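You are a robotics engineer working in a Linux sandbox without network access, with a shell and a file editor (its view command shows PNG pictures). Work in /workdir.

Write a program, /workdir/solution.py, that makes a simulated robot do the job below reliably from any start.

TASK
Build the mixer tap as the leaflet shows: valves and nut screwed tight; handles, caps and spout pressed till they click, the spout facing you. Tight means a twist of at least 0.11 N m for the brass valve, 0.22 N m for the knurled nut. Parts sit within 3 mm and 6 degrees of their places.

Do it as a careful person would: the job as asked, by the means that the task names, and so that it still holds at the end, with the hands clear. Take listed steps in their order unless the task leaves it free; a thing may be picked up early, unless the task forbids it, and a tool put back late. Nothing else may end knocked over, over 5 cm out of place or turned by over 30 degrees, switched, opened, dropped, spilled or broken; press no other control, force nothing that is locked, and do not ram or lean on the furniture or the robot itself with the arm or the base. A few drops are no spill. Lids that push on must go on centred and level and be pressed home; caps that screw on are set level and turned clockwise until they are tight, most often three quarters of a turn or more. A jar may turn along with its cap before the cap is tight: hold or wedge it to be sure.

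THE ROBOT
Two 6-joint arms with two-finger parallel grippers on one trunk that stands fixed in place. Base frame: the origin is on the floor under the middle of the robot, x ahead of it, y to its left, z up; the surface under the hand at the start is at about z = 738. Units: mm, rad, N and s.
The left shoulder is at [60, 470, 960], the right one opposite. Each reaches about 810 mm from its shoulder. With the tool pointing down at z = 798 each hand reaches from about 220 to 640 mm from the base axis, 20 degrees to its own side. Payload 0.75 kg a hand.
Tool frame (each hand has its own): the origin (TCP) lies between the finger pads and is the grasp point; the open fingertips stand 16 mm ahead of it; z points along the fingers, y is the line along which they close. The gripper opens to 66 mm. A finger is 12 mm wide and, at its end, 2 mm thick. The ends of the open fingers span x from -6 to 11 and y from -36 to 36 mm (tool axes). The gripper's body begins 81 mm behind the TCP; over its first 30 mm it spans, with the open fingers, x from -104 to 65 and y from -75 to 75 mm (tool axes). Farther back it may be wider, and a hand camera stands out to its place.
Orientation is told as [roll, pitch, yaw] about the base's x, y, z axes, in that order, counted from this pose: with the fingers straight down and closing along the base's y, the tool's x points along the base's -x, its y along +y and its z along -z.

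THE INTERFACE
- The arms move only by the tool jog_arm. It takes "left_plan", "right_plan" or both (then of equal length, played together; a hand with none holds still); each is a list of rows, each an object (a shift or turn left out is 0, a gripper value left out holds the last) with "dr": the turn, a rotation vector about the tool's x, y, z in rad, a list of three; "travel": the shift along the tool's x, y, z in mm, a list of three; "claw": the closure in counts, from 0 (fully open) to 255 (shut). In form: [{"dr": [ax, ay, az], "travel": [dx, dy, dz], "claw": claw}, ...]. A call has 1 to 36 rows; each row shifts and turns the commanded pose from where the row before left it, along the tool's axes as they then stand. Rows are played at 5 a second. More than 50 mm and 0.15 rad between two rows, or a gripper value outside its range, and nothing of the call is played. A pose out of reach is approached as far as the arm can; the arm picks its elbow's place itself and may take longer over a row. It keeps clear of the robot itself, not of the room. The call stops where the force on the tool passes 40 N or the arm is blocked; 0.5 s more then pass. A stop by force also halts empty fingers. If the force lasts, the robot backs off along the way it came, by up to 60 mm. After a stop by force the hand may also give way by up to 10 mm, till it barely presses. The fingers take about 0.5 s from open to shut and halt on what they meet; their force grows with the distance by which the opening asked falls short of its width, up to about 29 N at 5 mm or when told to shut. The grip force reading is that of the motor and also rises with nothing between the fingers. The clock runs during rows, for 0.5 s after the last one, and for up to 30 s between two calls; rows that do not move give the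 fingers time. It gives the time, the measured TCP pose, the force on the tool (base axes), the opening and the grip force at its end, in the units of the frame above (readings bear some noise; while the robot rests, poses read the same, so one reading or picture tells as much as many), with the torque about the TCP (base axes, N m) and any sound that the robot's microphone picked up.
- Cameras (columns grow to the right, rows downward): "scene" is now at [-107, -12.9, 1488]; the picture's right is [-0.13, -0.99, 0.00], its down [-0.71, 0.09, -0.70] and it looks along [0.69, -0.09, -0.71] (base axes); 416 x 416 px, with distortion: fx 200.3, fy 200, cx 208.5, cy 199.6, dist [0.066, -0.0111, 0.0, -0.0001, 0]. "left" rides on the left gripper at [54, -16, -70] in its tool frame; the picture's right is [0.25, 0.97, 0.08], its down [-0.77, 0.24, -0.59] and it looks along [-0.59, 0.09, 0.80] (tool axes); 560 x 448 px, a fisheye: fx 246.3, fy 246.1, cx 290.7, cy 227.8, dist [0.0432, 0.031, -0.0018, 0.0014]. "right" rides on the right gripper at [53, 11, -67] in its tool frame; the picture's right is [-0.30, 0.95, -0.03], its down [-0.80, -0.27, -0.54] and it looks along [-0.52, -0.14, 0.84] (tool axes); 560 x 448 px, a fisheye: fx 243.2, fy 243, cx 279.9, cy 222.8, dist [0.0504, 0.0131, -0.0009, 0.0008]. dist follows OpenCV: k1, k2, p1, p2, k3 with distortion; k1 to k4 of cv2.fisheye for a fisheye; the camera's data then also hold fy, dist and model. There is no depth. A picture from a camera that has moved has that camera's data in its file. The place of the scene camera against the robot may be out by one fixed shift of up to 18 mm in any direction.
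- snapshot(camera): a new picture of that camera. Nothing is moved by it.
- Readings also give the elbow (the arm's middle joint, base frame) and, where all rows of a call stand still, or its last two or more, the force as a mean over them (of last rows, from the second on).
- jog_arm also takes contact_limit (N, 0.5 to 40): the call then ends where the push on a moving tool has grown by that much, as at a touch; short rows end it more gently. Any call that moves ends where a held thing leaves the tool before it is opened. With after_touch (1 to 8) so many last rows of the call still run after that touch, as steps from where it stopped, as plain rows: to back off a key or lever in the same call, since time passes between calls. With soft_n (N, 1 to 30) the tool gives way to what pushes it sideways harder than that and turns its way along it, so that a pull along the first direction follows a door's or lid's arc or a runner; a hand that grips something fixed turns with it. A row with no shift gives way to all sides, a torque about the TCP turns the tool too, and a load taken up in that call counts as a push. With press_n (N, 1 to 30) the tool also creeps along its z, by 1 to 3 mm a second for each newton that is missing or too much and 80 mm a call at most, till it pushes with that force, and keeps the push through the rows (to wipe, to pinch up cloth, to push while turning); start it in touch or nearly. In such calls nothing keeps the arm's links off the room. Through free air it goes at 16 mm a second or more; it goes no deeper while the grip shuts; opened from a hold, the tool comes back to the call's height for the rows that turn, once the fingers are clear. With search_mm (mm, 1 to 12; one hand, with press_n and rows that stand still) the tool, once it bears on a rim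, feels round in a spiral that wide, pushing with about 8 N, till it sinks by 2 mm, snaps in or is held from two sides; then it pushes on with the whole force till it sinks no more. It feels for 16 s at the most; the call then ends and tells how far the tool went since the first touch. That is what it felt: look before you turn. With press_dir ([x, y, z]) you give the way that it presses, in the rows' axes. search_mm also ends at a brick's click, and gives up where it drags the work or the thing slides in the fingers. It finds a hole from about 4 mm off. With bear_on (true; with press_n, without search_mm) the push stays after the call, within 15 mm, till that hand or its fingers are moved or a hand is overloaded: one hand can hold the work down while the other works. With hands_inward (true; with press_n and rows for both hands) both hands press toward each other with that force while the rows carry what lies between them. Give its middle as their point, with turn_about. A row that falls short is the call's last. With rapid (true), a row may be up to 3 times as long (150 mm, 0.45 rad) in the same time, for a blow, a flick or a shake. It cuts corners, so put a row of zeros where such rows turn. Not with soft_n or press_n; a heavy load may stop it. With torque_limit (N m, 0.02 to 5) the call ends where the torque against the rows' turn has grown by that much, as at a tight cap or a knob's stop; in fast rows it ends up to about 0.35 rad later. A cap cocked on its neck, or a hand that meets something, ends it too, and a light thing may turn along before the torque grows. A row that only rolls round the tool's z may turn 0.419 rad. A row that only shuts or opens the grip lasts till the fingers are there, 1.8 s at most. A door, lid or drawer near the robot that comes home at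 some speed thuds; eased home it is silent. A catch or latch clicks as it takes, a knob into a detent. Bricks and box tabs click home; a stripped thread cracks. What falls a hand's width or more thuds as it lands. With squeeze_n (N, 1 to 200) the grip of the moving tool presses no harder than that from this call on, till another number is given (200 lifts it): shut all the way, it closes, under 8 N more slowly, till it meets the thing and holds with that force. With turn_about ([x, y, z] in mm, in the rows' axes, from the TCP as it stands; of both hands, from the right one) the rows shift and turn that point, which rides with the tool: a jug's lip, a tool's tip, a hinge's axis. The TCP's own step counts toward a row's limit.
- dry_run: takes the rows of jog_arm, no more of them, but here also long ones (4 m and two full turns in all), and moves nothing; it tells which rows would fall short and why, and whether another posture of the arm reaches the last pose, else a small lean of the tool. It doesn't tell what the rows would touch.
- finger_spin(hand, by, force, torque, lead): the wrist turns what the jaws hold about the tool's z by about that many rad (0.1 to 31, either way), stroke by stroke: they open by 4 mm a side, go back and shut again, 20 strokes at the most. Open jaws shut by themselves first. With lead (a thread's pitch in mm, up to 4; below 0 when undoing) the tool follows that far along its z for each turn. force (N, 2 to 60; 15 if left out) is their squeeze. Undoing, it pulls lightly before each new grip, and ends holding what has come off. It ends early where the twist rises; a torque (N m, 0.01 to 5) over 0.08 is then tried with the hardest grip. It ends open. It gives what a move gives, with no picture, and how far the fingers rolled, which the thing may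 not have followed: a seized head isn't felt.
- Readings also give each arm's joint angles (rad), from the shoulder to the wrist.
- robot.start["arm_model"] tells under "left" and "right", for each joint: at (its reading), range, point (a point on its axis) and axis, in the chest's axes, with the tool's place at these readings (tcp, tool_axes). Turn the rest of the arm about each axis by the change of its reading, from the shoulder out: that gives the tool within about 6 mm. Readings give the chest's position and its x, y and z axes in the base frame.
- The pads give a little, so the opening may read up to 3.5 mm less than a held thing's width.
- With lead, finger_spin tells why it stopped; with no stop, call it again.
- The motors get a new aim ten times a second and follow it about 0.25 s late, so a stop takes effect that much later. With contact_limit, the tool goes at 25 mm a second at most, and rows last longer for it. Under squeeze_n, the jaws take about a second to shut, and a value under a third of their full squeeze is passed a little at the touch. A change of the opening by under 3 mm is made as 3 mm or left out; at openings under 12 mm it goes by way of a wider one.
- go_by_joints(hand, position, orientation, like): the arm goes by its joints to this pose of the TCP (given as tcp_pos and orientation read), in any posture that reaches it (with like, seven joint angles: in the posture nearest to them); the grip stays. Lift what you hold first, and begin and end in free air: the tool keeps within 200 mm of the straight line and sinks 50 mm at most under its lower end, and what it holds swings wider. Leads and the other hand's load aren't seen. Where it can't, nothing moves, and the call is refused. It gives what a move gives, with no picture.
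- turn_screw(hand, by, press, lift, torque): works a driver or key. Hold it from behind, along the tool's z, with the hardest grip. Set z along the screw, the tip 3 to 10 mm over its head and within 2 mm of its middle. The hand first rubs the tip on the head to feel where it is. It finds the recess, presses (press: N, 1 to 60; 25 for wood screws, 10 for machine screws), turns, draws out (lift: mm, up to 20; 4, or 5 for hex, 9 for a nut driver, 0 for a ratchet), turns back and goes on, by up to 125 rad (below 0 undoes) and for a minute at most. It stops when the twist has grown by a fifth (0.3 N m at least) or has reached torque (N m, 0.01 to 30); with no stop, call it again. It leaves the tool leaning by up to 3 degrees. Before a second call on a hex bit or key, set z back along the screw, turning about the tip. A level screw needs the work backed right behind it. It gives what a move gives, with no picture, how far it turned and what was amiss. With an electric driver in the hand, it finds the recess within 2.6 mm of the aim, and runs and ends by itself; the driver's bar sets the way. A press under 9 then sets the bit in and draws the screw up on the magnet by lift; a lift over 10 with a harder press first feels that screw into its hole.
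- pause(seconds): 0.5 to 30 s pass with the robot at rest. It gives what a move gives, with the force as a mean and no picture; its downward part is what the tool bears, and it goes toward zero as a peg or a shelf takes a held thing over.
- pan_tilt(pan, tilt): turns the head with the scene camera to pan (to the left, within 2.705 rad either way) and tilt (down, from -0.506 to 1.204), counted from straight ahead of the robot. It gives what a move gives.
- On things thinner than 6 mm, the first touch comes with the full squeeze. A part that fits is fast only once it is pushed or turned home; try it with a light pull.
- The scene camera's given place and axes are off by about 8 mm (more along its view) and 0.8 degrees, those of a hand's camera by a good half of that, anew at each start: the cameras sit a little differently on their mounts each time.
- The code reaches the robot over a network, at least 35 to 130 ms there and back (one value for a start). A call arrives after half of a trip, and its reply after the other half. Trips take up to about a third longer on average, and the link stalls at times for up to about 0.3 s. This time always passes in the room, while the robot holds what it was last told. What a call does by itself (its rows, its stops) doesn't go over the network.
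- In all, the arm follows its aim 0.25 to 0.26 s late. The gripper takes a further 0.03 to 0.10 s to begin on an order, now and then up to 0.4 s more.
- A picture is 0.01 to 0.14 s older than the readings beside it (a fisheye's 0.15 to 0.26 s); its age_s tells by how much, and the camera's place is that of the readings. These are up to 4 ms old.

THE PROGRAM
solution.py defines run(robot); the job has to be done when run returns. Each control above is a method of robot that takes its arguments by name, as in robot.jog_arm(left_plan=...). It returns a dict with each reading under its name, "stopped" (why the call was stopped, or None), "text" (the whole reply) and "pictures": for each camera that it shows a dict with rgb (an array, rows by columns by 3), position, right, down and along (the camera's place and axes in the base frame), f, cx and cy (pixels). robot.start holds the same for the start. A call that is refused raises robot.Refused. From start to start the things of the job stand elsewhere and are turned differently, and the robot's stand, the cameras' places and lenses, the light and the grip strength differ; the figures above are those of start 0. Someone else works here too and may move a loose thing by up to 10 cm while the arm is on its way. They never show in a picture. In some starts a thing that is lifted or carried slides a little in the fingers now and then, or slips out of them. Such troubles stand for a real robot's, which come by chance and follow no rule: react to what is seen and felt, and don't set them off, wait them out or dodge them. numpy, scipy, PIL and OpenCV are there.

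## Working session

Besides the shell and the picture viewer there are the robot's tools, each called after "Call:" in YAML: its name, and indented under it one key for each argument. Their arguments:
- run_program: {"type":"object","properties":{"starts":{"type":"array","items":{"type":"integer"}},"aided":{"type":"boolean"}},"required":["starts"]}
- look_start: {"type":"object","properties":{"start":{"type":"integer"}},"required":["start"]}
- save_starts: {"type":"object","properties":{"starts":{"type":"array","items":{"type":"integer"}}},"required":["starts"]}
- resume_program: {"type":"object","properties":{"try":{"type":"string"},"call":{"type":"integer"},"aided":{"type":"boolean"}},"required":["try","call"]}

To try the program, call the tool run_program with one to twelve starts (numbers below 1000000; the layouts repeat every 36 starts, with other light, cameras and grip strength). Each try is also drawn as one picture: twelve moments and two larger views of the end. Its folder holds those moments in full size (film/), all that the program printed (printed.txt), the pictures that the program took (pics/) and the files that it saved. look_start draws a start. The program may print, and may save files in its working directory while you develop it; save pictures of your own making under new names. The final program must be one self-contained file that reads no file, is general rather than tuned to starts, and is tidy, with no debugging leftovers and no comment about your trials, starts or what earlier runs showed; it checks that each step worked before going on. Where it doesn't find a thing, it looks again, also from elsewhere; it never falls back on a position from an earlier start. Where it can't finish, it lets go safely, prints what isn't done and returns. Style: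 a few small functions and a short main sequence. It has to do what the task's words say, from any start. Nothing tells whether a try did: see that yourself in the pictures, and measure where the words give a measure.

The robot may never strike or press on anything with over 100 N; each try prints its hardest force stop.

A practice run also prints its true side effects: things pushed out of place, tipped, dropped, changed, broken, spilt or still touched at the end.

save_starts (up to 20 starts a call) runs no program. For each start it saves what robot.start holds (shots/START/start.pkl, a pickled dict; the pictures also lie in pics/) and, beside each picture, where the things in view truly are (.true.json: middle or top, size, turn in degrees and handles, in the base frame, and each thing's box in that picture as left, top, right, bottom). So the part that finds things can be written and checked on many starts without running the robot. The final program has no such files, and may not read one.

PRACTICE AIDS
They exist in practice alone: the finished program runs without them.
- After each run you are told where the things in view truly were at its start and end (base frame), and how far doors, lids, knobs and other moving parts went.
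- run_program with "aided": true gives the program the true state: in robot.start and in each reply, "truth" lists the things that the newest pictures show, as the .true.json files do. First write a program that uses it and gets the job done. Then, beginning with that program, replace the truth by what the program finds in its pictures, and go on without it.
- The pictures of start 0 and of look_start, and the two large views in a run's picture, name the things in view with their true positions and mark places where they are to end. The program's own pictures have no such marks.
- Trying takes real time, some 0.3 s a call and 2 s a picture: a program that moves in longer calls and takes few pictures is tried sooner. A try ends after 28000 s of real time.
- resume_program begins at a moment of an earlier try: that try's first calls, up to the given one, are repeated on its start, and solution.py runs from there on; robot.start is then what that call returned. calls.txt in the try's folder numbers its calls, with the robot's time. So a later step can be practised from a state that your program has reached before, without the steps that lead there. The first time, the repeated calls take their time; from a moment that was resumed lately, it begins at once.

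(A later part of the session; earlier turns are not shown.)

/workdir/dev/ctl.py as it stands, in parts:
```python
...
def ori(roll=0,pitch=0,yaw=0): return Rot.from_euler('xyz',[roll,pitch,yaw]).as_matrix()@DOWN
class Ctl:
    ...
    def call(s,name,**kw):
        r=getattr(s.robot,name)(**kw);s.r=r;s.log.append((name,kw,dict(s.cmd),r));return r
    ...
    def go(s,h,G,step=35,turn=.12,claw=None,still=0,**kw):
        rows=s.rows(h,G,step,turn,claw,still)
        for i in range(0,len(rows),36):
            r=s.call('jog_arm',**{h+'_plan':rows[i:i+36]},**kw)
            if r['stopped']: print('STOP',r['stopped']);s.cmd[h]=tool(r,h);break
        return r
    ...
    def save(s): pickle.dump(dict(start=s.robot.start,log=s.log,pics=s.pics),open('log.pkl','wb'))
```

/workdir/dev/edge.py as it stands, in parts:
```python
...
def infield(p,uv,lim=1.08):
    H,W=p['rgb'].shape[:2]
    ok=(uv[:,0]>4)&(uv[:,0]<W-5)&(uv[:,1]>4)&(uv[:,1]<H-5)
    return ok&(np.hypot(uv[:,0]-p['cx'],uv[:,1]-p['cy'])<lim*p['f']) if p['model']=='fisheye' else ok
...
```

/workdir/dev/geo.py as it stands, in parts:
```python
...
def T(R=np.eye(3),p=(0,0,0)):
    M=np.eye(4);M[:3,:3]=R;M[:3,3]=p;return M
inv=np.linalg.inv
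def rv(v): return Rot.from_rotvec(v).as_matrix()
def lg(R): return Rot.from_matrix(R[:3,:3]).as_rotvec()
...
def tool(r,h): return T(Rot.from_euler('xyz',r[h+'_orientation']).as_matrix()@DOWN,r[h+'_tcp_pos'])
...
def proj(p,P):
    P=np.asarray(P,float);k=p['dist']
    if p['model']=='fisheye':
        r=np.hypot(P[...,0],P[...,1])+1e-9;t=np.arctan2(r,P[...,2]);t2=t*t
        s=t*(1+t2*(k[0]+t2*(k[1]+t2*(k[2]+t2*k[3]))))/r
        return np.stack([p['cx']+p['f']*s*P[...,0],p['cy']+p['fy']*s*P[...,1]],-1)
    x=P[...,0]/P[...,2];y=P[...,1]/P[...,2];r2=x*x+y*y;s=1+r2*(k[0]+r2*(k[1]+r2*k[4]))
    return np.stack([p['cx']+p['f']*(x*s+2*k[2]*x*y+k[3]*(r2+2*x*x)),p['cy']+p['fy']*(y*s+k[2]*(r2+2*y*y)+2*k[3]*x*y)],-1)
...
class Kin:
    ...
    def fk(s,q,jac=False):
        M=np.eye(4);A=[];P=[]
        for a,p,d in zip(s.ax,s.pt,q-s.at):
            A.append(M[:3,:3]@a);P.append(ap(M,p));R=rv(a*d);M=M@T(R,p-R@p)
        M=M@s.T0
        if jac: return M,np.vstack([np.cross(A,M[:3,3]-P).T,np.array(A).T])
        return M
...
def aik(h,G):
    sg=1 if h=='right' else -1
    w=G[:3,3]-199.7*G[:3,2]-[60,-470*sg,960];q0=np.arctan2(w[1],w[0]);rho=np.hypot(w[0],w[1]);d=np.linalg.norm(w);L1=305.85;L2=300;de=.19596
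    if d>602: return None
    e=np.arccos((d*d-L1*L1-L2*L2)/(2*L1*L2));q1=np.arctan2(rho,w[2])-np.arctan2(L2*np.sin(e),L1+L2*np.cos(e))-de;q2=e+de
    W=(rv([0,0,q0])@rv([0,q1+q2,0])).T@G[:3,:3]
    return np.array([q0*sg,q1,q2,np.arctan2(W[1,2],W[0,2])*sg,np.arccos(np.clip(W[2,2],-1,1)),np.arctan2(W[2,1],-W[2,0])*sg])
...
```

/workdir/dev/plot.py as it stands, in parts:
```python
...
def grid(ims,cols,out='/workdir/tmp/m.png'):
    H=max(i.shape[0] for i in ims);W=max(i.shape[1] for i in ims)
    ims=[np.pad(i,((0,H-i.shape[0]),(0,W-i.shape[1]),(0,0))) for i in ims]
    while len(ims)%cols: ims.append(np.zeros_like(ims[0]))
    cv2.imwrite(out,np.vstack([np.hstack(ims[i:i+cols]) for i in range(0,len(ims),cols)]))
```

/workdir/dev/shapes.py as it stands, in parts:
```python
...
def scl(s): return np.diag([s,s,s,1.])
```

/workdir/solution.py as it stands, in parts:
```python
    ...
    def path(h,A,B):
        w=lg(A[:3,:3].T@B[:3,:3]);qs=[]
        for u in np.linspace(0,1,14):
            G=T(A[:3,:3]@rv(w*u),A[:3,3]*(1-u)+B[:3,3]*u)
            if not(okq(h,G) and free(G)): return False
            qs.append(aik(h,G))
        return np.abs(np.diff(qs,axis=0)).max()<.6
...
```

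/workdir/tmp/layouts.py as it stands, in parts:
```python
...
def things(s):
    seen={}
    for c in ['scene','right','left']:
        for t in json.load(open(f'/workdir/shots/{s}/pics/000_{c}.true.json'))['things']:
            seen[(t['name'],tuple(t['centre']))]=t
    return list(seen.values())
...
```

View /workdir/start0/pics/000_scene.png

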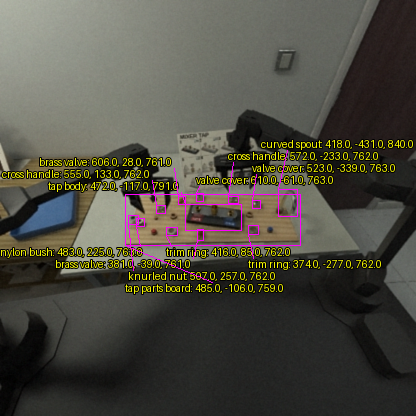

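```bash
cd /workdir && cat tmp/layouts.py tmp/mont.py tmp/fing.py dev/plot.py; python -c "
import sys;sys.path.insert(0,'tmp');sys.path.insert(0,'dev')
import json
for t in json.load(open('shots/0/pics/000_scene.true.json')): print(t)
" | cut -c1-330; ls shots/0/pics
```

```text
import json,sys,numpy as np,cv2
def things(s):
    seen={}
    for c in ['scene','right','left']:
        for t in json.load(open(f'/workdir/shots/{s}/pics/000_{c}.true.json'))['things']:
            seen[(t['name'],tuple(t['centre']))]=t
    return list(seen.values())
if __name__=='__main__':
    ims=[]
    col={'tap body':(60,60,60),'brass valve':(0,180,220),'cross handle':(200,0,200),'valve cover':(0,160,0),'nylon bush':(255,200,0),'knurled nut':(0,0,0),'trim ring':(128,128,128),'red cap':(0,0,255),'blue cap':(255,0,0),'curved spout':(100,100,0),'tap parts board':(100,160,200),'tap leaflet':(200,200,200)}
    for s in range(36):
        T=things(s); im=np.full((260,480,3),255,'u1')
        P=lambda p:(int(220-p[1]*0.42),int(330-p[0]*0.42))
        for sy in (470,-470): cv2.circle(im,P((60,sy)),int(585*.42),(220,220,255),1)
        b=[t for t in T if t['name']=='tap parts board'][0]; y=np.radians(b['yaw']); Rb=np.array([[np.cos(y),-np.sin(y)],[np.sin(y),np.cos(y)]]); sc=b['size'][0]/747
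        line=f"{s:2d} n={len(T)} board {b['centre'][:2]} z{b['foot_top_z'][0]} yaw{b['yaw']} s={sc:.3f} "
        for t in T:
            y=np.radians(t['yaw']);R=np.array([[np.cos(y),-np.sin(y)],[np.sin(y),np.cos(y)]]);c=np.array(t['centre'][:2]);sz=t['size']
            if t['name']=='brass valve': sz=[sz[0],sz[2]]
            if t['name'] in('tap body','brass valve','tap parts board','curved spout','tap leaflet'):
                pts=[P(c+R@(np.array(k)*sz[:2]/2)) for k in [(1,1),(1,-1),(-1,-1),(-1,1)]]
                cv2.polylines(im,[np.array(pts)],True,col[t['name']],1)
                if t['name']=='tap body': cv2.line(im,pts[1],pts[2],(0,0,255),2)
            else: cv2.circle(im,P(c),int(sz[0]*.21),col.get(t['name'],(0,255,255)),1)
            if t['name']=='tap body': line+=f"body {t['centre'][:2]} yaw{t['yaw']} "
            if (t['name'] not in('brass valve','curved spout') and t['tilt']>0) or (t['name']=='brass valve' and t['tilt']!=90) or t['name'] not in col: line+=f"[{t['name']} tilt {t['tilt']}] "
            elif t['foot_top_z'][0]<b['foot_top_z'][0]+4 and t['name'] not in('tap parts board','tap leaflet'): line+=f"({t['name']} off) "
        print(line)
        cv2.putText(im,str(s),(5,20),0,0.7,(0,0,0),2);cv2.rectangle(im,(0,0),(479,259),(0,0,0))
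        ims.append(im)
    for k in range(2):
        cv2.imwrite(f'/workdir/tmp/lay{k}.png',np.vstack([np.hstack(ims[k*18+i*3:k*18+i*3+3]) for i in range(6)]))
import sys,cv2,numpy as np,glob
# usage: mont.py out cols scale files...
out,cols,sc=sys.argv[1],int(sys.argv[2]),float(sys.argv[3])
ims=[]
for f in sys.argv[4:]:
    im=cv2.imread(f)
    if 'scene' not in f and 'film' not in f: im=im[::-1,::-1]
    im=np.clip(im.astype('f4')*(225/max(60,np.percentile(im,99))),0,255).astype('u1')
    im=cv2.resize(im,None,fx=sc,fy=sc,interpolation=cv2.INTER_CUBIC)
    cv2.putText(im,f.split('/')[-1][:-4],(5,18),0,0.6,(0,255,255),1)
    ims.append(im)
H=max(i.shape[0] for i in ims);W=max(i.shape[1] for i in ims)
ims=[np.pad(i,((0,H-i.shape[0]),(0,W-i.shape[1]),(0,0))) for i in ims]
while len(ims)%cols: ims.append(np.zeros_like(ims[0]))
cv2.imwrite(out,np.vstack([np.hstack(ims[i:i+cols]) for i in range(0,len(ims),cols)]))
import sys;sys.path.insert(0,'/workdir/dev')
from edge import *;from plot import *
F=pickle.load(open('tmp/fingers.pkl','rb'))
V0=np.array([[5.5,1,24],[19.6,22.1,-33.3],[5.5,0,24],[-3,0,24],[-3,0,24],[-29,7.4,-46]])-[0,0,8]
def pts(V,w,sg):
    S=np.vstack([seg(V[0],V[1],14,.04)[:11],seg(V[2],V[3],4,.2),seg(V[4],V[5],16,.03)])
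    S[:,1]+=w/2;S[:,[1,4]]*=sg
    return S,np.r_[np.full(11,1),np.full(4,-1),np.full(16,-1)]*sg,np.r_[np.zeros(11),np.ones(4),np.full(16,2)]
def coarse(X,E,V):
    best=None;g=np.arange(-14,15,1.);D=np.array(np.meshgrid(g,g,np.arange(-16,17,2.))).reshape(3,-1).T;sc=0
    for p,w in E[:3:2]:
        im=np.log(cv2.GaussianBlur(p['rgb'].mean(2).astype('f4'),(0,0),1.5)+10)
        for sg in(-1,1):
            S,sn,_=pts(V,w,sg);Xi=inv(X);uv,n=normals(p,ap(Xi,S[:,:3]),S[:,3:]@X[:3,:3])
            U=proj(p,ap(Xi,S[None,:,:3]-D[:,None]))
            sc=sc+(np.clip(sample(im,U+3*n)-sample(im,U-3*n),-1,1)*sn).sum(1)
    k=np.argmax(np.abs(sc));return D[k],np.sign(sc[k])
keys=list(F);xs={}
for k in keys:
    d,SG=coarse(*F[k],V0);xs[k]=np.r_[0,0,0,d];print(k,d,SG)
def cam(k,x): X=F[k][0];return T(rv(x[:3])@X[:3,:3],X[:3,3]+x[3:])
V=V0.copy()
for it,reach in enumerate((6,4,3,2)):
    obs=[]
    for ki,k in enumerate(keys):
        X=cam(k,xs[k])
        for p,w in F[k][1][:5]:
            im=prep(p)
            for sg in(-1,1):
                S,sn,id_=pts(V,w,sg);uv,n=normals(p,ap(inv(X),S[:,:3]),S[:,3:]@X[:3,:3]);o,s=peaks(im,uv,n,reach,1,sn*SG)
                inner=w/2-sg*X[1,3]>8
                ok=(s[:,0]>.2)&infield(p,uv)&((id_==0)|inner)&(w>10)
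                obs.append((ki,p,w,sg,ok,uv+o*n,n,id_))
    def f(z,split=False):
        V=z[:18].reshape(6,3);x=z[18:].reshape(-1,6);r=[];I=[inv(cam(k,x[i])) for i,k in enumerate(keys)];c={}
        for ki,p,w,sg,ok,uv,n,id_ in obs:
            r.append(((proj(p,ap(I[ki],pts(V,w,sg)[0][:,:3]))-uv)*n).sum(1)*ok/.3)
        if split: return np.array(r)*.3
        return np.concatenate(r+[(x/([.006]*3+[3]*3)).ravel(),(V[:,2]-V0[:,2])*[30,30,30,.1,30,30],(V[2:4,0]-V[[0,4],0])*3])
    s=least_squares(f,np.r_[V.ravel(),np.concatenate([xs[k] for k in keys])],loss='soft_l1',x_scale='jac',max_nfev=8)
    V=s.x[:18].reshape(6,3);xs=dict(zip(keys,s.x[18:].reshape(-1,6)));r=f(s.x,True);print(it,r[r!=0].std(),(r!=0).sum())
print(V)
for k in keys: print(k,np.degrees(xs[k][:3]),xs[k][3:])
for sg in(-1,1):
    R=r[[o[3]==sg for o in obs]];print(R.sum(0)/np.maximum(1,(R!=0).sum(0)))
pickle.dump((V,{k:cam(k,xs[k]) for k in keys}),open('tmp/mounts.pkl','wb'))
import numpy as np,cv2
COL=[(200,0,0),(0,0,220),(0,150,0),(0,140,220),(160,0,160),(120,120,0),(0,0,0)]
def panel(series,title='',W=380,H=260,lines=True):
    im=np.full((H,W,3),255,'u1');xs=np.concatenate([np.asarray(s[0],float) for s in series]);ys=np.concatenate([np.asarray(s[1],float) for s in series])
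    x0,x1,y0,y1=xs.min(),xs.max()+1e-9,ys.min(),ys.max()+1e-9
    P=lambda x,y:(int(40+(x-x0)/(x1-x0)*(W-50)),int(H-20-(y-y0)/(y1-y0)*(H-40)))
    if y0<0<y1: cv2.line(im,P(x0,0),P(x1,0),(200,200,200))
    if x0<0<x1: cv2.line(im,P(0,y0),P(0,y1),(200,200,200))
    for k,(x,y) in enumerate(series):
        pts=[P(a,b) for a,b in zip(x,y)]
        if lines: cv2.polylines(im,[np.array(pts)],False,COL[k%7],1,cv2.LINE_AA)
        for p in pts: cv2.circle(im,p,2,COL[k%7],-1)
    for t,p in((title,(60,12)),(f'{y1:.3g}',(0,24)),(f'{y0:.3g}',(0,H-20)),(f'{x0:.3g}',(30,H-4)),(f'{x1:.3g}',(W-45,H-4))): cv2.putText(im,t,p,0,.4,(0,0,0),1,cv2.LINE_AA)
    cv2.rectangle(im,(0,0),(W-1,H-1),(180,180,180));return im
def grid(ims,cols,out='/workdir/tmp/m.png'):
    H=max(i.shape[0] for i in ims);W=max(i.shape[1] for i in ims)
    ims=[np.pad(i,((0,H-i.shape[0]),(0,W-i.shape[1]),(0,0))) for i in ims]
    while len(ims)%cols: ims.append(np.zeros_like(ims[0]))
    cv2.imwrite(out,np.vstack([np.hstack(ims[i:i+cols]) for i in range(0,len(ims),cols)]))
time_s
things
000_left.json
000_left.png
000_left.true.json
000_right.json
000_right.png
000_right.true.json
000_scene.json
000_scene.png
000_scene.true.json
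```

```bash
cd /workdir && python -c "
import sys;sys.path.insert(0,'tmp')
from layouts import *
for t in things(0): print({k:v for k,v in t.items() if k!='box'})
"; python tmp/layouts.py | cut -c1-170; ls runs/007_start0/pics | wc -l; ls runs/002_start1/pics runs/005_start0/pics | head -40
```

```text
{'name': 'tap body', 'centre': [472.0, -117.0, 791.0], 'size': [249.0, 105.0, 81.0], 'yaw': -107.0, 'tilt': 0, 'foot_top_z': [750.0, 831.0]}
{'name': 'trim ring', 'centre': [416.0, 85.0, 762.0], 'size': [44.0, 44.0, 9.0], 'yaw': -97.0, 'tilt': 0, 'foot_top_z': [758.0, 766.0]}
{'name': 'valve cover', 'centre': [610.0, -61.0, 763.0], 'size': [36.0, 36.0, 27.0], 'yaw': 89.0, 'tilt': 0, 'foot_top_z': [750.0, 777.0]}
{'name': 'trim ring', 'centre': [374.0, -277.0, 762.0], 'size': [44.0, 44.0, 9.0], 'yaw': -97.0, 'tilt': 0, 'foot_top_z': [758.0, 766.0]}
{'name': 'valve cover', 'centre': [523.0, -339.0, 763.0], 'size': [36.0, 36.0, 27.0], 'yaw': -20.0, 'tilt': 0, 'foot_top_z': [750.0, 777.0]}
{'name': 'nylon bush', 'centre': [483.0, 225.0, 763.0], 'size': [31.0, 31.0, 27.0], 'yaw': -135.0, 'tilt': 0, 'foot_top_z': [750.0, 777.0]}
{'name': 'brass valve', 'centre': [381.0, -39.0, 761.0], 'size': [24.0, 21.0, 52.0], 'yaw': -107.0, 'tilt': 90, 'foot_top_z': [750.0, 771.0]}
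{'name': 'cross handle', 'centre': [555.0, 133.0, 762.0], 'size': [54.0, 54.0, 24.0], 'yaw': -59.0, 'tilt': 0, 'foot_top_z': [750.0, 774.0]}
{'name': 'red cap', 'centre': [425.0, 161.0, 764.0], 'size': [20.0, 20.0, 14.0], 'yaw': -97.0, 'tilt': 0, 'foot_top_z': [757.0, 772.0]}
{'name': 'brass valve', 'centre': [606.0, 28.0, 761.0], 'size': [24.0, 21.0, 52.0], 'yaw': 46.0, 'tilt': 90, 'foot_top_z': [750.0, 771.0]}
{'name': 'cross handle', 'centre': [572.0, -233.0, 762.0], 'size': [54.0, 54.0, 24.0], 'yaw': 132.0, 'tilt': 0, 'foot_top_z': [750.0, 774.0]}
{'name': 'blue cap', 'centre': [365.0, -353.0, 764.0], 'size': [20.0, 20.0, 14.0], 'yaw': -97.0, 'tilt': 0, 'foot_top_z': [757.0, 772.0]}
{'name': 'knurled nut', 'centre': [507.0, 257.0, 762.0], 'size': [41.0, 41.0, 23.0], 'yaw': 158.0, 'tilt': 0, 'foot_top_z': [750.0, 773.0]}
{'name': 'curved spout', 'centre': [418.0, -431.0, 840.0], 'size': [25.0, 115.0, 179.0], 'yaw': -97.0, 'tilt': 3, 'foot_top_z': [748.0, 932.0]}
{'name': 'tap parts board', 'centre': [485.0, -106.0, 759.0], 'size': [747.0, 287.0, 40.0], 'yaw': -97.0, 'tilt': 0, 'foot_top_z': [738.0, 779.0]}
 0 n=15 board [485.0, -106.0] z738.0 yaw-97.0 s=1.000 body [472.0, -117.0] yaw-107.0 
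 1 n=15 board [477.0, -124.0] z732.0 yaw-89.0 s=1.012 body [393.0, -131.0] yaw128.0 
 2 n=15 board [488.0, -67.0] z733.0 yaw-85.0 s=0.969 body [493.0, -51.0] yaw-140.0 [valve cover tilt 26] (cross handle off) 
 3 n=15 board [402.0, -87.0] z747.0 yaw-97.0 s=1.004 body [445.0, -196.0] yaw170.0 [tap body tilt 1] 
 4 n=16 board [450.0, -119.0] z731.0 yaw-84.0 s=0.996 body [463.0, -117.0] yaw-84.0 (cross handle off) 
 5 n=15 board [471.0, -29.0] z731.0 yaw-90.0 s=1.035 body [479.0, -28.0] yaw-84.0 (nylon bush off) 
 6 n=15 board [448.0, -85.0] z730.0 yaw-89.0 s=0.977 body [397.0, -80.0] yaw107.0 [cross handle tilt 11] 
 7 n=15 board [454.0, -36.0] z740.0 yaw-92.0 s=0.981 body [463.0, -40.0] yaw-92.0 (knurled nut off) 
 8 n=15 board [462.0, -109.0] z733.0 yaw-91.0 s=1.003 body [463.0, -92.0] yaw-87.0 [brass valve tilt 78] 
 9 n=15 board [470.0, -33.0] z741.0 yaw-86.0 s=0.969 body [499.0, -28.0] yaw110.0 [valve cover tilt 20] (nylon bush off) [brass valve tilt 81] [knurled nut tilt 18] 
10 n=15 board [444.0, -100.0] z732.0 yaw-87.0 s=0.977 body [441.0, -176.0] yaw-172.0 
11 n=15 board [504.0, -91.0] z749.0 yaw-85.0 s=0.972 body [478.0, -148.0] yaw-9.0 (nylon bush off) 
12 n=15 board [475.0, -48.0] z743.0 yaw-94.0 s=0.965 body [405.0, -39.0] yaw-121.0 
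13 n=16 board [380.0, 164.0] z735.0 yaw-92.0 s=0.975 body [381.0, 150.0] yaw-88.0 (nylon bush off) 
14 n=15 board [454.0, 27.0] z741.0 yaw-90.0 s=0.997 body [498.0, 9.0] yaw6.0 
15 n=15 board [430.0, 159.0] z739.0 yaw-96.0 s=1.007 body [439.0, 186.0] yaw-94.0 (cross handle off) 
16 n=16 board [420.0, -147.0] z737.0 yaw-96.0 s=1.016 body [401.0, -129.0] yaw180.0 [nylon bush tilt 80] (knurled nut off) 
17 n=15 board [471.0, 49.0] z749.0 yaw-93.0 s=0.973 body [530.0, 45.0] yaw63.0 [valve cover tilt 28] (cross handle off) 
18 n=14 board [440.0, -171.0] z747.0 yaw-90.0 s=1.009 body [435.0, -191.0] yaw-97.0 (knurled nut off) 
19 n=15 board [467.0, -71.0] z743.0 yaw-95.0 s=1.039 body [448.0, -83.0] yaw-109.0 (nylon bush off) 
20 n=15 board [433.0, -57.0] z741.0 yaw-87.0 s=1.005 body [440.0, -63.0] yaw-83.0 [knurled nut tilt 18] 
21 n=15 board [532.0, 28.0] z737.0 yaw-91.0 s=1.032 body [508.0, 55.0] yaw-4.0 
22 n=16 board [406.0, -114.0] z744.0 yaw-95.0 s=1.037 body [442.0, -102.0] yaw-175.0 
23 n=15 board [404.0, -47.0] z737.0 yaw-86.0 s=1.012 body [402.0, -37.0] yaw-86.0 (cross handle off) [knurled nut tilt 26] 
24 n=15 board [455.0, -67.0] z736.0 yaw-94.0 s=0.967 body [448.0, 24.0] yaw-170.0 
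25 n=16 board [426.0, -27.0] z732.0 yaw-93.0 s=1.036 body [393.0, -7.0] yaw-83.0 (nylon bush off) 
26 n=15 board [432.0, -42.0] z748.0 yaw-93.0 s=0.985 body [446.0, -45.0] yaw-98.0 (cross handle off) 
27 n=15 board [444.0, -76.0] z732.0 yaw-87.0 s=0.987 body [456.0, -66.0] yaw-106.0 [cross handle tilt 7] (knurled nut off) 
28 n=16 board [400.0, -139.0] z730.0 yaw-89.0 s=0.988 body [427.0, -179.0] yaw30.0 [nylon bush tilt 180] 
29 n=15 board [484.0, -27.0] z736.0 yaw-92.0 s=1.004 body [401.0, -27.0] yaw-101.0 
30 n=15 board [511.0, -95.0] z738.0 yaw-97.0 s=0.977 body [547.0, -82.0] yaw-169.0 
31 n=15 board [481.0, -106.0] z744.0 yaw-92.0 s=0.967 body [469.0, -109.0] yaw166.0 (knurled nut off) 
32 n=15 board [520.0, -38.0] z747.0 yaw-88.0 s=1.032 body [579.0, -61.0] yaw97.0 
33 n=15 board [471.0, 111.0] z731.0 yaw-85.0 s=1.024 body [513.0, 75.0] yaw5.0 
34 n=16 board [466.0, -125.0] z742.0 yaw-93.0 s=1.003 body [393.0, -151.0] yaw4.0 [tap body tilt 1] 
35 n=15 board [421.0, -24.0] z744.0 yaw-95.0 s=1.008 body [367.0, -50.0] yaw176.0 [tap body tilt 1] (knurled nut off) 
222
runs/002_start1/pics:
000_left.json
000_left.png
000_right.json
000_right.png
000_scene.json
000_scene.png

runs/005_start0/pics:
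000_left.json
000_left.png
000_right.json
000_right.png
000_scene.json
000_scene.png
002_scene.json
002_scene.png
004_right.json
004_right.png
006_right.json
006_right.png
008_right.json
008_right.png
011_right.json
011_right.png
013_right.json
013_right.png
015_right.json
015_right.png
017_right.json
017_right.png
020_right.json
020_right.png
022_right.json
022_right.png
024_right.json
024_right.png
026_right.json
026_right.png
029_right.json
```

```bash
cd /workdir && cat > tmp/a.py <<'E'
import sys;sys.path.insert(0,'dev')
from geo import *;from plot import *
L=pickle.load(open('runs/007_start0/log.pkl','rb'))
ims=[]
for i,p in enumerate(L['pics']):
    o=p.get('of')
    if o and o!='board' and o[0] in('curved spout','tap body'):
        im=np.clip(p['pic']['rgb'][::-1,::-1,::-1]*(230/np.percentile(p['pic']['rgb'],98)),0,255).astype('u1').copy();cv2.putText(im,str(i),(5,20),0,.7,(0,255,255));ims.append(im)
print(len(ims));grid(ims[::2][:9],3)
E
python tmp/a.py
```

```text
6
```

View /workdir/tmp/m.png

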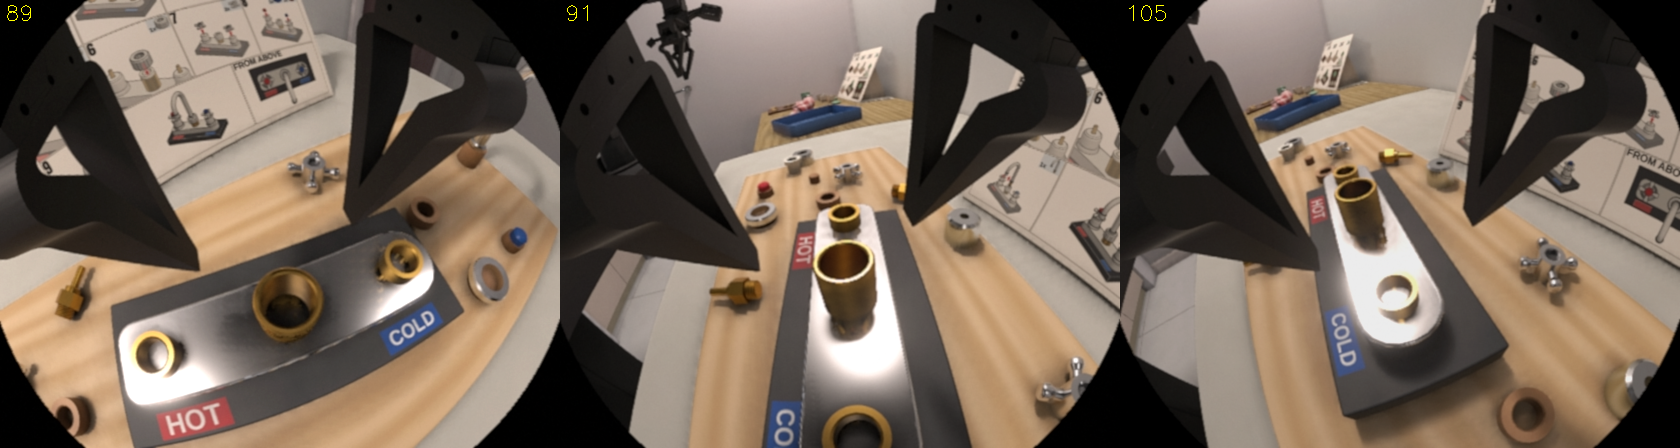

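```bash
cd /workdir && cat tmp/w3.py | head -60; cat > tmp/a.py <<'E'
import sys;sys.path.insert(0,'dev')
from shapes import *;from plot import *
ims=[]
for s in (0,3,5,10,16,28):
    L=pickle.load(open(f'runs/007_start{s}/log.pkl','rb'));sc,obj,cams,info,rec=pickle.load(open(f'tmp/ba{s}.pkl','rb'))
    if s==0: print(type(obj),type(cams),[ (o[0] if isinstance(o,(list,tuple)) else o) for o in obj])
E
python tmp/a.py
```

```text
import sys;sys.path.insert(0,'/workdir/dev');sys.path.insert(0,'/workdir/tmp')
from shapes import *;from plot import *
from w2 import frames,M
import os
def partpose(t,sc):
    k=NAME[t['name']];R=rv([0,0,np.radians(t['yaw'])])@rv([np.radians(t['tilt']),0,0])
    return k,T(R,t['centre']-R@[0,0,HT[k]*sc/2])
def key(t): return (t['name'],tuple(t['centre']))
def run(s):
    D=pickle.load(open(f'runs/007_start{s}/log.pkl','rb'));sc,B,Y=frames(s)
    cur={key(t):t for t in D['start']['truth']+D['pics'][0]['truth'] if t['name'] in NAME and t['tilt'] in(0,90,180)}
    late={key(t) for e in D['pics'][45:] for t in e['truth']};cur={k:t for k,t in cur.items() if k in late}
    obj=[['board',B],['body',Y]]+[list(partpose(t,sc)) for t in cur.values()]
    cams={}
    if os.path.exists(f'tmp/ba{s}.pkl'): sc,obj,cams,_,_=pickle.load(open(f'tmp/ba{s}.pkl','rb'))
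    X={h:T(p=[1.8,0,0])@M[s,h] for h in('left','right')};oks={}
    ims={i:prep(e['pic']) for i,e in enumerate(D['pics']) if 'of' in e and e['of'][0]!='blue tray'}
    for it in range(3):
        W=Shape()
        for j,(k,P) in enumerate(obj):
            a=SH[k].at(P@scl(sc));a.E[:,13]+=1000*j;W=W+a
        n=6*len(obj);HH=np.zeros((n,n));bb=np.zeros(n);rec=[];info={};back={}
        for i,im in ims.items():
            e=D['pics'][i];h=e['h'];p=e['pic'];C0=tool(e['r'],h)@X[h]
            if h not in oks: oks[h]=okmask(p,X[h],66)
            ok=oks[h];C=cams.get(i,C0);E=W.edges(C[:3,3]);E=E[ap(inv(C),E[:,:3])[:,2]>0];E=E[~W.hides(E[:,:3],C[:3,3])]
            if i not in cams: C,_,_,_=fit_cam(p,im,ok,coarse_rot(p,im,ok,C0,E[::2]),E,C0=C0,prior=(.1,8))
            Sc=xf(inv(C),E);uv,nn=normals(p,Sc[:,:3],Sc[:,3:6]);k=sample(ok,uv[None])[0]>.9
            if k.sum()<30: continue
            E=E[k];P=Sc[k,:3];uv=uv[k];nn=nn[k];o,st=peaks(im,uv,nn,3);st=st*st/(st*st+.15**2);w=st*np.exp(-.5*(o/1.)**2);w/=w.sum(1,keepdims=True)+.15;ws=w.sum(1);d=(w*o).sum(1)/(ws+1e-9)
            G=np.stack([((proj(p,P+C[a,:3]*.01)-uv)*nn).sum(1)/.01 for a in range(3)],1)
            Jc=-np.c_[np.cross(E[:,:3]-C[:3,3],G),G];Jo=np.zeros((len(E),n));oi=(E[:,13]//1000).astype(int)
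            for j,(k_,Pj) in enumerate(obj):
                m=oi==j;Jo[m,6*j:6*j+6]=np.c_[np.cross(E[m,:3]-Pj[:3,3],G[m]),G[m]]
            Hc=Jc.T@(Jc*ws[:,None])+np.diag([100]*3+[.003]*3);Hco=Jc.T@(Jo*ws[:,None]);bc=Jc.T@(ws*d);Hi=inv(Hc)
            cams[i]=C;info[i]=(ws.mean(),np.sqrt(np.diag(Hi)),np.sqrt((ws*d*d).sum()/ws.sum()));back[i]=(Hi,Hco,bc)
            if ws.mean()>.4:
                HH+=Jo.T@(Jo*ws[:,None])-Hco.T@Hi@Hco;bb+=Jo.T@(ws*d)-Hco.T@Hi@bc
                Rj=np.array([o_[1][:3,:3] for o_ in obj])[oi];rad=np.cross(E[:,3:6]/sc,Rj[:,:,2]);rad=np.where(np.abs(E[:,6:9]).sum(1)[:,None]>0,E[:,6:9]+E[:,9:12],rad);rad/=np.linalg.norm(rad,axis=1)[:,None]+1e-9
                rec.append(np.c_[E[:,13]%1000,ws,d,(G*rad).sum(1)*sc,np.einsum('ni,nij->nj',G,Rj)*sc,np.linalg.norm(P,axis=1)])
        pr=np.concatenate([[1e9,1e9,1e9,1e4,1e4,1e4] if k=='board' else [1e9,1e9,30,.3,.3,1e4] for k,_ in obj]);dx=np.linalg.solve(HH+np.diag(pr),bb)
        for j in range(len(obj)): P=obj[j][1];obj[j][1]=T(rv(dx[6*j:6*j+3])@P[:3,:3],P[:3,3]+dx[6*j+3:6*j+6])
        for i,(Hi,Hco,bc) in back.items(): x=Hi@(bc-Hco@dx);cams[i]=T(rv(x[:3])@cams[i][:3,:3],cams[i][:3,3]+x[3:])
    cams={i:C for i,C in cams.items() if i in info and info[i][0]>.4}
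    print(s,len(cams),len(ims),np.mean([info[i][0] for i in cams]),np.mean([info[i][2] for i in cams]))
    pickle.dump((sc,obj,cams,info,np.vstack(rec)),open(f'tmp/ba{s}.pkl','wb'))
def report():
    R=np.vstack([pickle.load(open(f'tmp/ba{s}.pkl','rb'))[4] for s in(0,3,5,10,16,28)]);last=None
    for k,j in IDS.items():
        r=R[(R[:,0]==j)&(R[:,7]<260)]
        if len(r)<60 or 'side' in k[0]: continue
        A=r[:,[3,6]] if k[2]!='s' else r[:,[3]]
        if k[0] in('peg','holder','socket','boss') and k[2]=='c': A=r[:,[3,6,4,5]]
        x=np.linalg.solve(A.T@(A*r[:,1:2])+np.eye(A.shape[1]),A.T@(r[:,1]*r[:,2]))
        print(('\n'+k[0] if k[0]!=last else ' |'),f'{k[1]}{k[2]} s{r[:,1].mean():.2f}',' '.join(f'{v:+.1f}' for v in x),end='');last=k[0]
if __name__=='__main__':
    from multiprocessing import Pool
    Pool(2).map(run,(0,3,5,10,16,28));report()
<class 'list'> <class 'dict'> ['board', 'body', 'ring', 'cover', 'ring', 'cover', 'bush', 'valve', 'handle', 'cap', 'valve', 'handle', 'cap', 'nut']
```

```bash
cd /workdir && cat > tmp/a.py <<'E'
import sys;sys.path.insert(0,'dev')
from shapes import *;from plot import *
c=[]
for s in (0,3,5,10,16,28):
    L=pickle.load(open(f'runs/007_start{s}/log.pkl','rb'));sc,obj,cams,info,rec=pickle.load(open(f'tmp/ba{s}.pkl','rb'))
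    B=obj[0][1]@scl(sc)
    y,z=np.meshgrid(np.arange(-110,50,.4),np.arange(210,-10,-.4));P=ap(B,np.stack([y*0+345,y,z],-1))
    for i,C in cams.items():
        p=L['pics'][i]['pic'];e=ap(inv(B),C[:3,3]);Q=ap(inv(C),ap(B,[[345,20,0],[345,20,170],[345,-85,130],[345,-30,190]]))
        if (Q[:,2]/np.linalg.norm(Q,axis=1)).min()<.5 or not infield(p,proj(p,Q)).all(): continue
        d=e-[345,-30,120];uv=proj(p,ap(inv(C),P)).astype('f4');im=cv2.remap(p['rgb'],uv,None,cv2.INTER_CUBIC)[...,::-1]
        im=np.clip(im*(230/np.percentile(p['rgb'],98)),0,255).astype('u1').copy()
        for yy in range(-100,50,20):
            for zz in range(0,210,20): cv2.circle(im,(int((yy+110)/.4),int((210-zz)/.4)),1,(0,255,0) if yy and zz%100 else (0,0,255),-1)
        cv2.putText(im,f'{s},{i} {e.round()}',(5,15),0,.5,(0,255,255))
        c.append((np.linalg.norm(d)**2/abs(d[0]),im))
c.sort(key=lambda a:a[0]);print([int(a[0]) for a in c[:12]]);grid([a[1] for a in c[:8]],4)
E
python tmp/a.py
```

```text
[226, 235, 262, 263, 295, 297, 302, 303, 306, 309, 321, 330]
```

View /workdir/tmp/m.png

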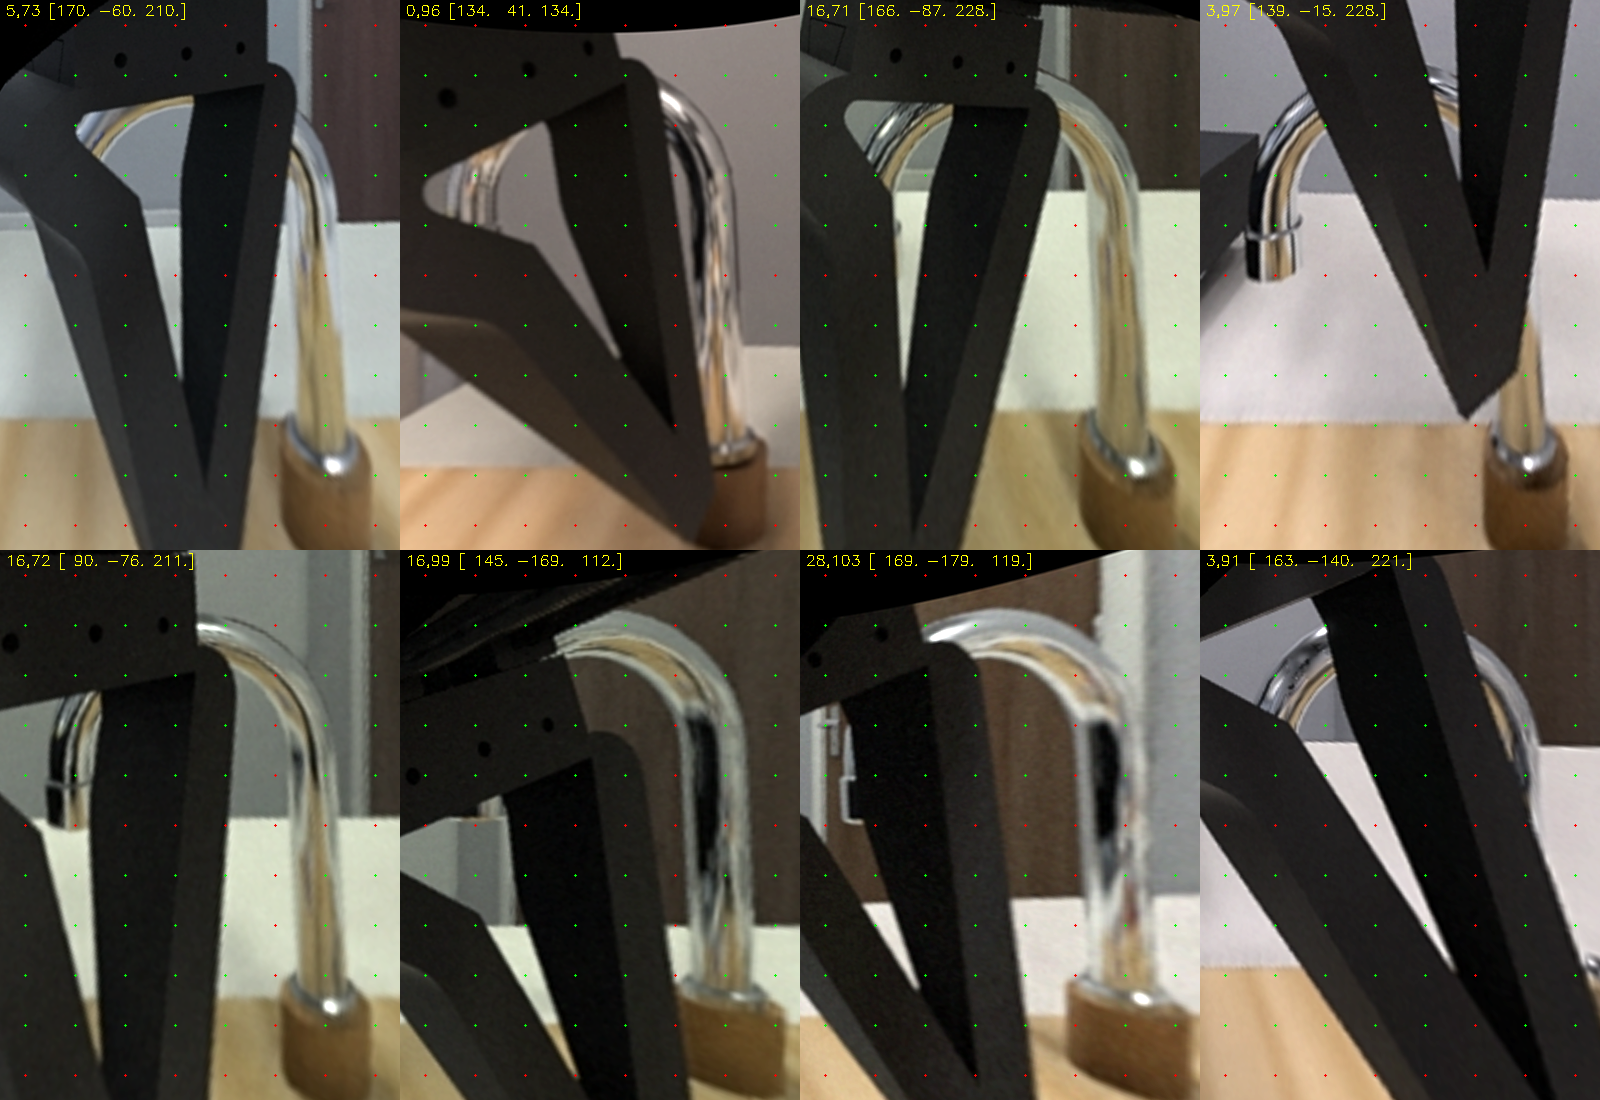

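```bash
cd /workdir && cp solution.py dev/collect.py && cat > solution.py <<'E'
import sys;sys.path.insert(0,'/workdir/dev')
from ctl import *
def run(robot):
    c=Ctl(robot);rng=np.random.default_rng(1);h='right';K=c.kin[h];f=open('out.txt','w')
    P=lambda *a:print(*a,file=f,flush=True)
    board=[t for t in robot.start['truth'] if t['name']=='tap parts board'][0];z0=board['foot_top_z'][0]
    p=np.array(board['centre'])+rv([0,0,np.radians(board['yaw'])])@[60,-115,0]
    G=T(ori(0,0,.6),[p[0],p[1],z0+90]);c.go(h,G,claw=255,still=3)
    q0=aik(h,G);cur=lambda:aik(h,tool(c.r,h))
    # slow sweeps, one joint at a time and all together
    for amp in (np.array([10,36,20,14,14,14])*1e-3,):
        for u in list(np.arange(0,1.01,.125))+list(np.arange(1,-1.01,-.125))+list(np.arange(-1,1.01,.125)):
            c.go(h,K.fk(q0+amp*u),still=2);P('sweep',u,(cur()-q0)*1e3,(aik(h,c.cmd[h])-cur())*1e3)
    c.go(h,G,still=2)
    def rep(tag):
        r=c.r;P(tag,'t',r['t'],'pos-G',tool(r,h)[:3,3]-G[:3,3],'cmd-G',c.cmd[h][:3,3]-G[:3,3],'rot',lg(tool(r,h)@inv(G))*57.3,'F',r[h+'_contact_force'],'|',r['stopped'],'|',r['text'][:r['text'].find('t:')][:400])
    def raw(rows,**kw): c.call('jog_arm',right_plan=rows,**kw)
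    dz=lambda d,n:[{'travel':[0,0,d]}]*n
    rep('start')
    for lim in (4,10):
        raw(dz(4,30),contact_limit=lim);rep(f'touch{lim}');raw(dz(0,3));rep('still');raw(dz(-5,12)+dz(0,3));rep('up60')
    raw(dz(4,30),contact_limit=8);rep('touch')
    for n in (5,15,28):
        raw(dz(0,15),press_n=n);rep(f'press{n}');raw(dz(0,3));rep('still')
    P(c.r['text'])
    raw(dz(-5,12)+dz(0,3));rep('up60')
    raw(dz(4,30),contact_limit=8);rep('touch')
    for k in range(8): raw(dz(2.5,2)+dz(0,2));rep('push5')
    for k in range(12): raw(dz(-2.5,2)+dz(0,2));rep('back5')
    raw(dz(0,10),press_n=15,search_mm=4);rep('search');P(c.r['text']);raw(dz(0,3));rep('still');raw(dz(-5,12)+dz(0,3));rep('up60')
    c.save()
E
```

```text
(no output)
```

Call:
run_program:
  starts: [4,7]
  aided: true

```text
start 4: the program ran to its end; ended at 146 s after 83 calls; force stops 1, the hardest at 40 N; side effects: none; picture: runs/008_start4/film.png
truly, at the start (base frame, mm): tap body middle [463.0, -117.0, 783.0], turned -84.0 degrees; trim ring middle [342.0, 53.0, 754.0], turned -84.0 degrees; valve cover middle [509.0, 43.0, 755.0], turned -26.0 degrees; trim ring middle [378.0, -308.0, 754.0], turned -84.0 degrees; valve cover middle [588.0, -85.0, 755.0], turned 112.0 degrees; nylon bush middle [333.0, 198.0, 755.0], turned -64.0 degrees; brass valve middle [339.0, -13.0, 753.0], turned 20.0 degrees; cross handle middle [456.0, 293.0, 743.0], turned 2.0 degrees; red cap middle [335.0, 129.0, 756.0], turned -84.0 degrees; brass valve middle [333.0, -93.0, 753.0], turned 57.0 degrees; cross handle middle [584.0, -147.0, 754.0], turned -118.0 degrees; blue cap middle [385.0, -384.0, 756.0], turned -84.0 degrees; knurled nut middle [363.0, 242.0, 754.0], turned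 170.0 degrees; curved spout middle [453.0, -449.0, 832.0], turned -84.0 degrees; tap parts board middle [450.0, -119.0, 751.0], turned -84.0 degrees; tap leaflet middle [782.0, -109.0, 863.0], turned -90.0 degrees
truly, at the end (base frame, mm): tap body middle [463.0, -117.0, 783.0], turned -84.0 degrees; trim ring middle [343.0, 53.0, 754.0], turned -84.0 degrees; valve cover middle [509.0, 43.0, 755.0], turned -26.0 degrees; trim ring middle [378.0, -308.0, 754.0], turned -84.0 degrees; valve cover middle [588.0, -85.0, 755.0], turned 112.0 degrees; nylon bush middle [333.0, 199.0, 755.0], turned -64.0 degrees; brass valve middle [339.0, -13.0, 753.0], turned 20.0 degrees; cross handle middle [456.0, 293.0, 743.0], turned 2.0 degrees; red cap middle [335.0, 129.0, 756.0], turned -84.0 degrees; brass valve middle [334.0, -93.0, 753.0], turned 57.0 degrees; blue cap middle [385.0, -383.0, 756.0], turned -84.0 degrees; knurled nut middle [363.0, 242.0, 754.0], turned 170.0 degrees; curved spout middle [453.0, -449.0, 832.0], turned -84.0 degrees; tap parts board middle [450.0, -118.0, 751.0], turned -84.0 degrees; tap leaflet middle [782.0, -109.0, 863.0], turned -90.0 degrees

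start 7: the program ran to its end; ended at 155 s after 83 calls; force stops 1, the hardest at 40 N; side effects: none; picture: runs/008_start7/film.png
truly, at the start (base frame, mm): tap body middle [463.0, -40.0, 792.0], turned -92.0 degrees; trim ring middle [372.0, 146.0, 763.0], turned -92.0 degrees; valve cover middle [562.0, 56.0, 765.0], turned 143.0 degrees; trim ring middle [357.0, -211.0, 763.0], turned -92.0 degrees; valve cover middle [346.0, -27.0, 765.0], turned 174.0 degrees; nylon bush middle [382.0, 268.0, 765.0], turned 124.0 degrees; brass valve middle [575.0, 111.0, 762.0], turned 102.0 degrees; cross handle middle [546.0, 289.0, 763.0], turned -100.0 degrees; red cap middle [375.0, 221.0, 766.0], turned -92.0 degrees; brass valve middle [538.0, -374.0, 762.0], turned -92.0 degrees; cross handle middle [348.0, -147.0, 763.0], turned 57.0 degrees; blue cap middle [354.0, -286.0, 766.0], turned -92.0 degrees; knurled nut middle [419.0, 375.0, 752.0], turned -107.0 degrees; curved spout middle [411.0, -359.0, 840.0], turned -92.0 degrees; tap parts board middle [454.0, -36.0, 760.0], turned -92.0 degrees
truly, at the end (base frame, mm): tap body middle [464.0, -39.0, 792.0], turned -92.0 degrees; trim ring middle [372.0, 147.0, 763.0], turned -92.0 degrees; valve cover middle [562.0, 56.0, 765.0], turned 143.0 degrees; trim ring middle [357.0, -210.0, 763.0], turned -92.0 degrees; valve cover middle [346.0, -26.0, 765.0], turned 174.0 degrees; nylon bush middle [382.0, 268.0, 765.0], turned 124.0 degrees; brass valve middle [575.0, 111.0, 762.0], turned 102.0 degrees; cross handle middle [546.0, 290.0, 763.0], turned -100.0 degrees; red cap middle [376.0, 222.0, 766.0], turned -92.0 degrees; brass valve middle [538.0, -374.0, 762.0], turned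 -92.0 degrees; cross handle middle [348.0, -147.0, 763.0], turned 57.0 degrees; blue cap middle [354.0, -286.0, 766.0], turned -92.0 degrees; knurled nut middle [419.0, 375.0, 752.0], turned -107.0 degrees; curved spout middle [411.0, -359.0, 840.0], turned -93.0 degrees; tap parts board middle [454.0, -36.0, 760.0], turned -92.0 degrees; tap leaflet middle [757.0, 16.0, 873.0], turned -97.0 degrees
```

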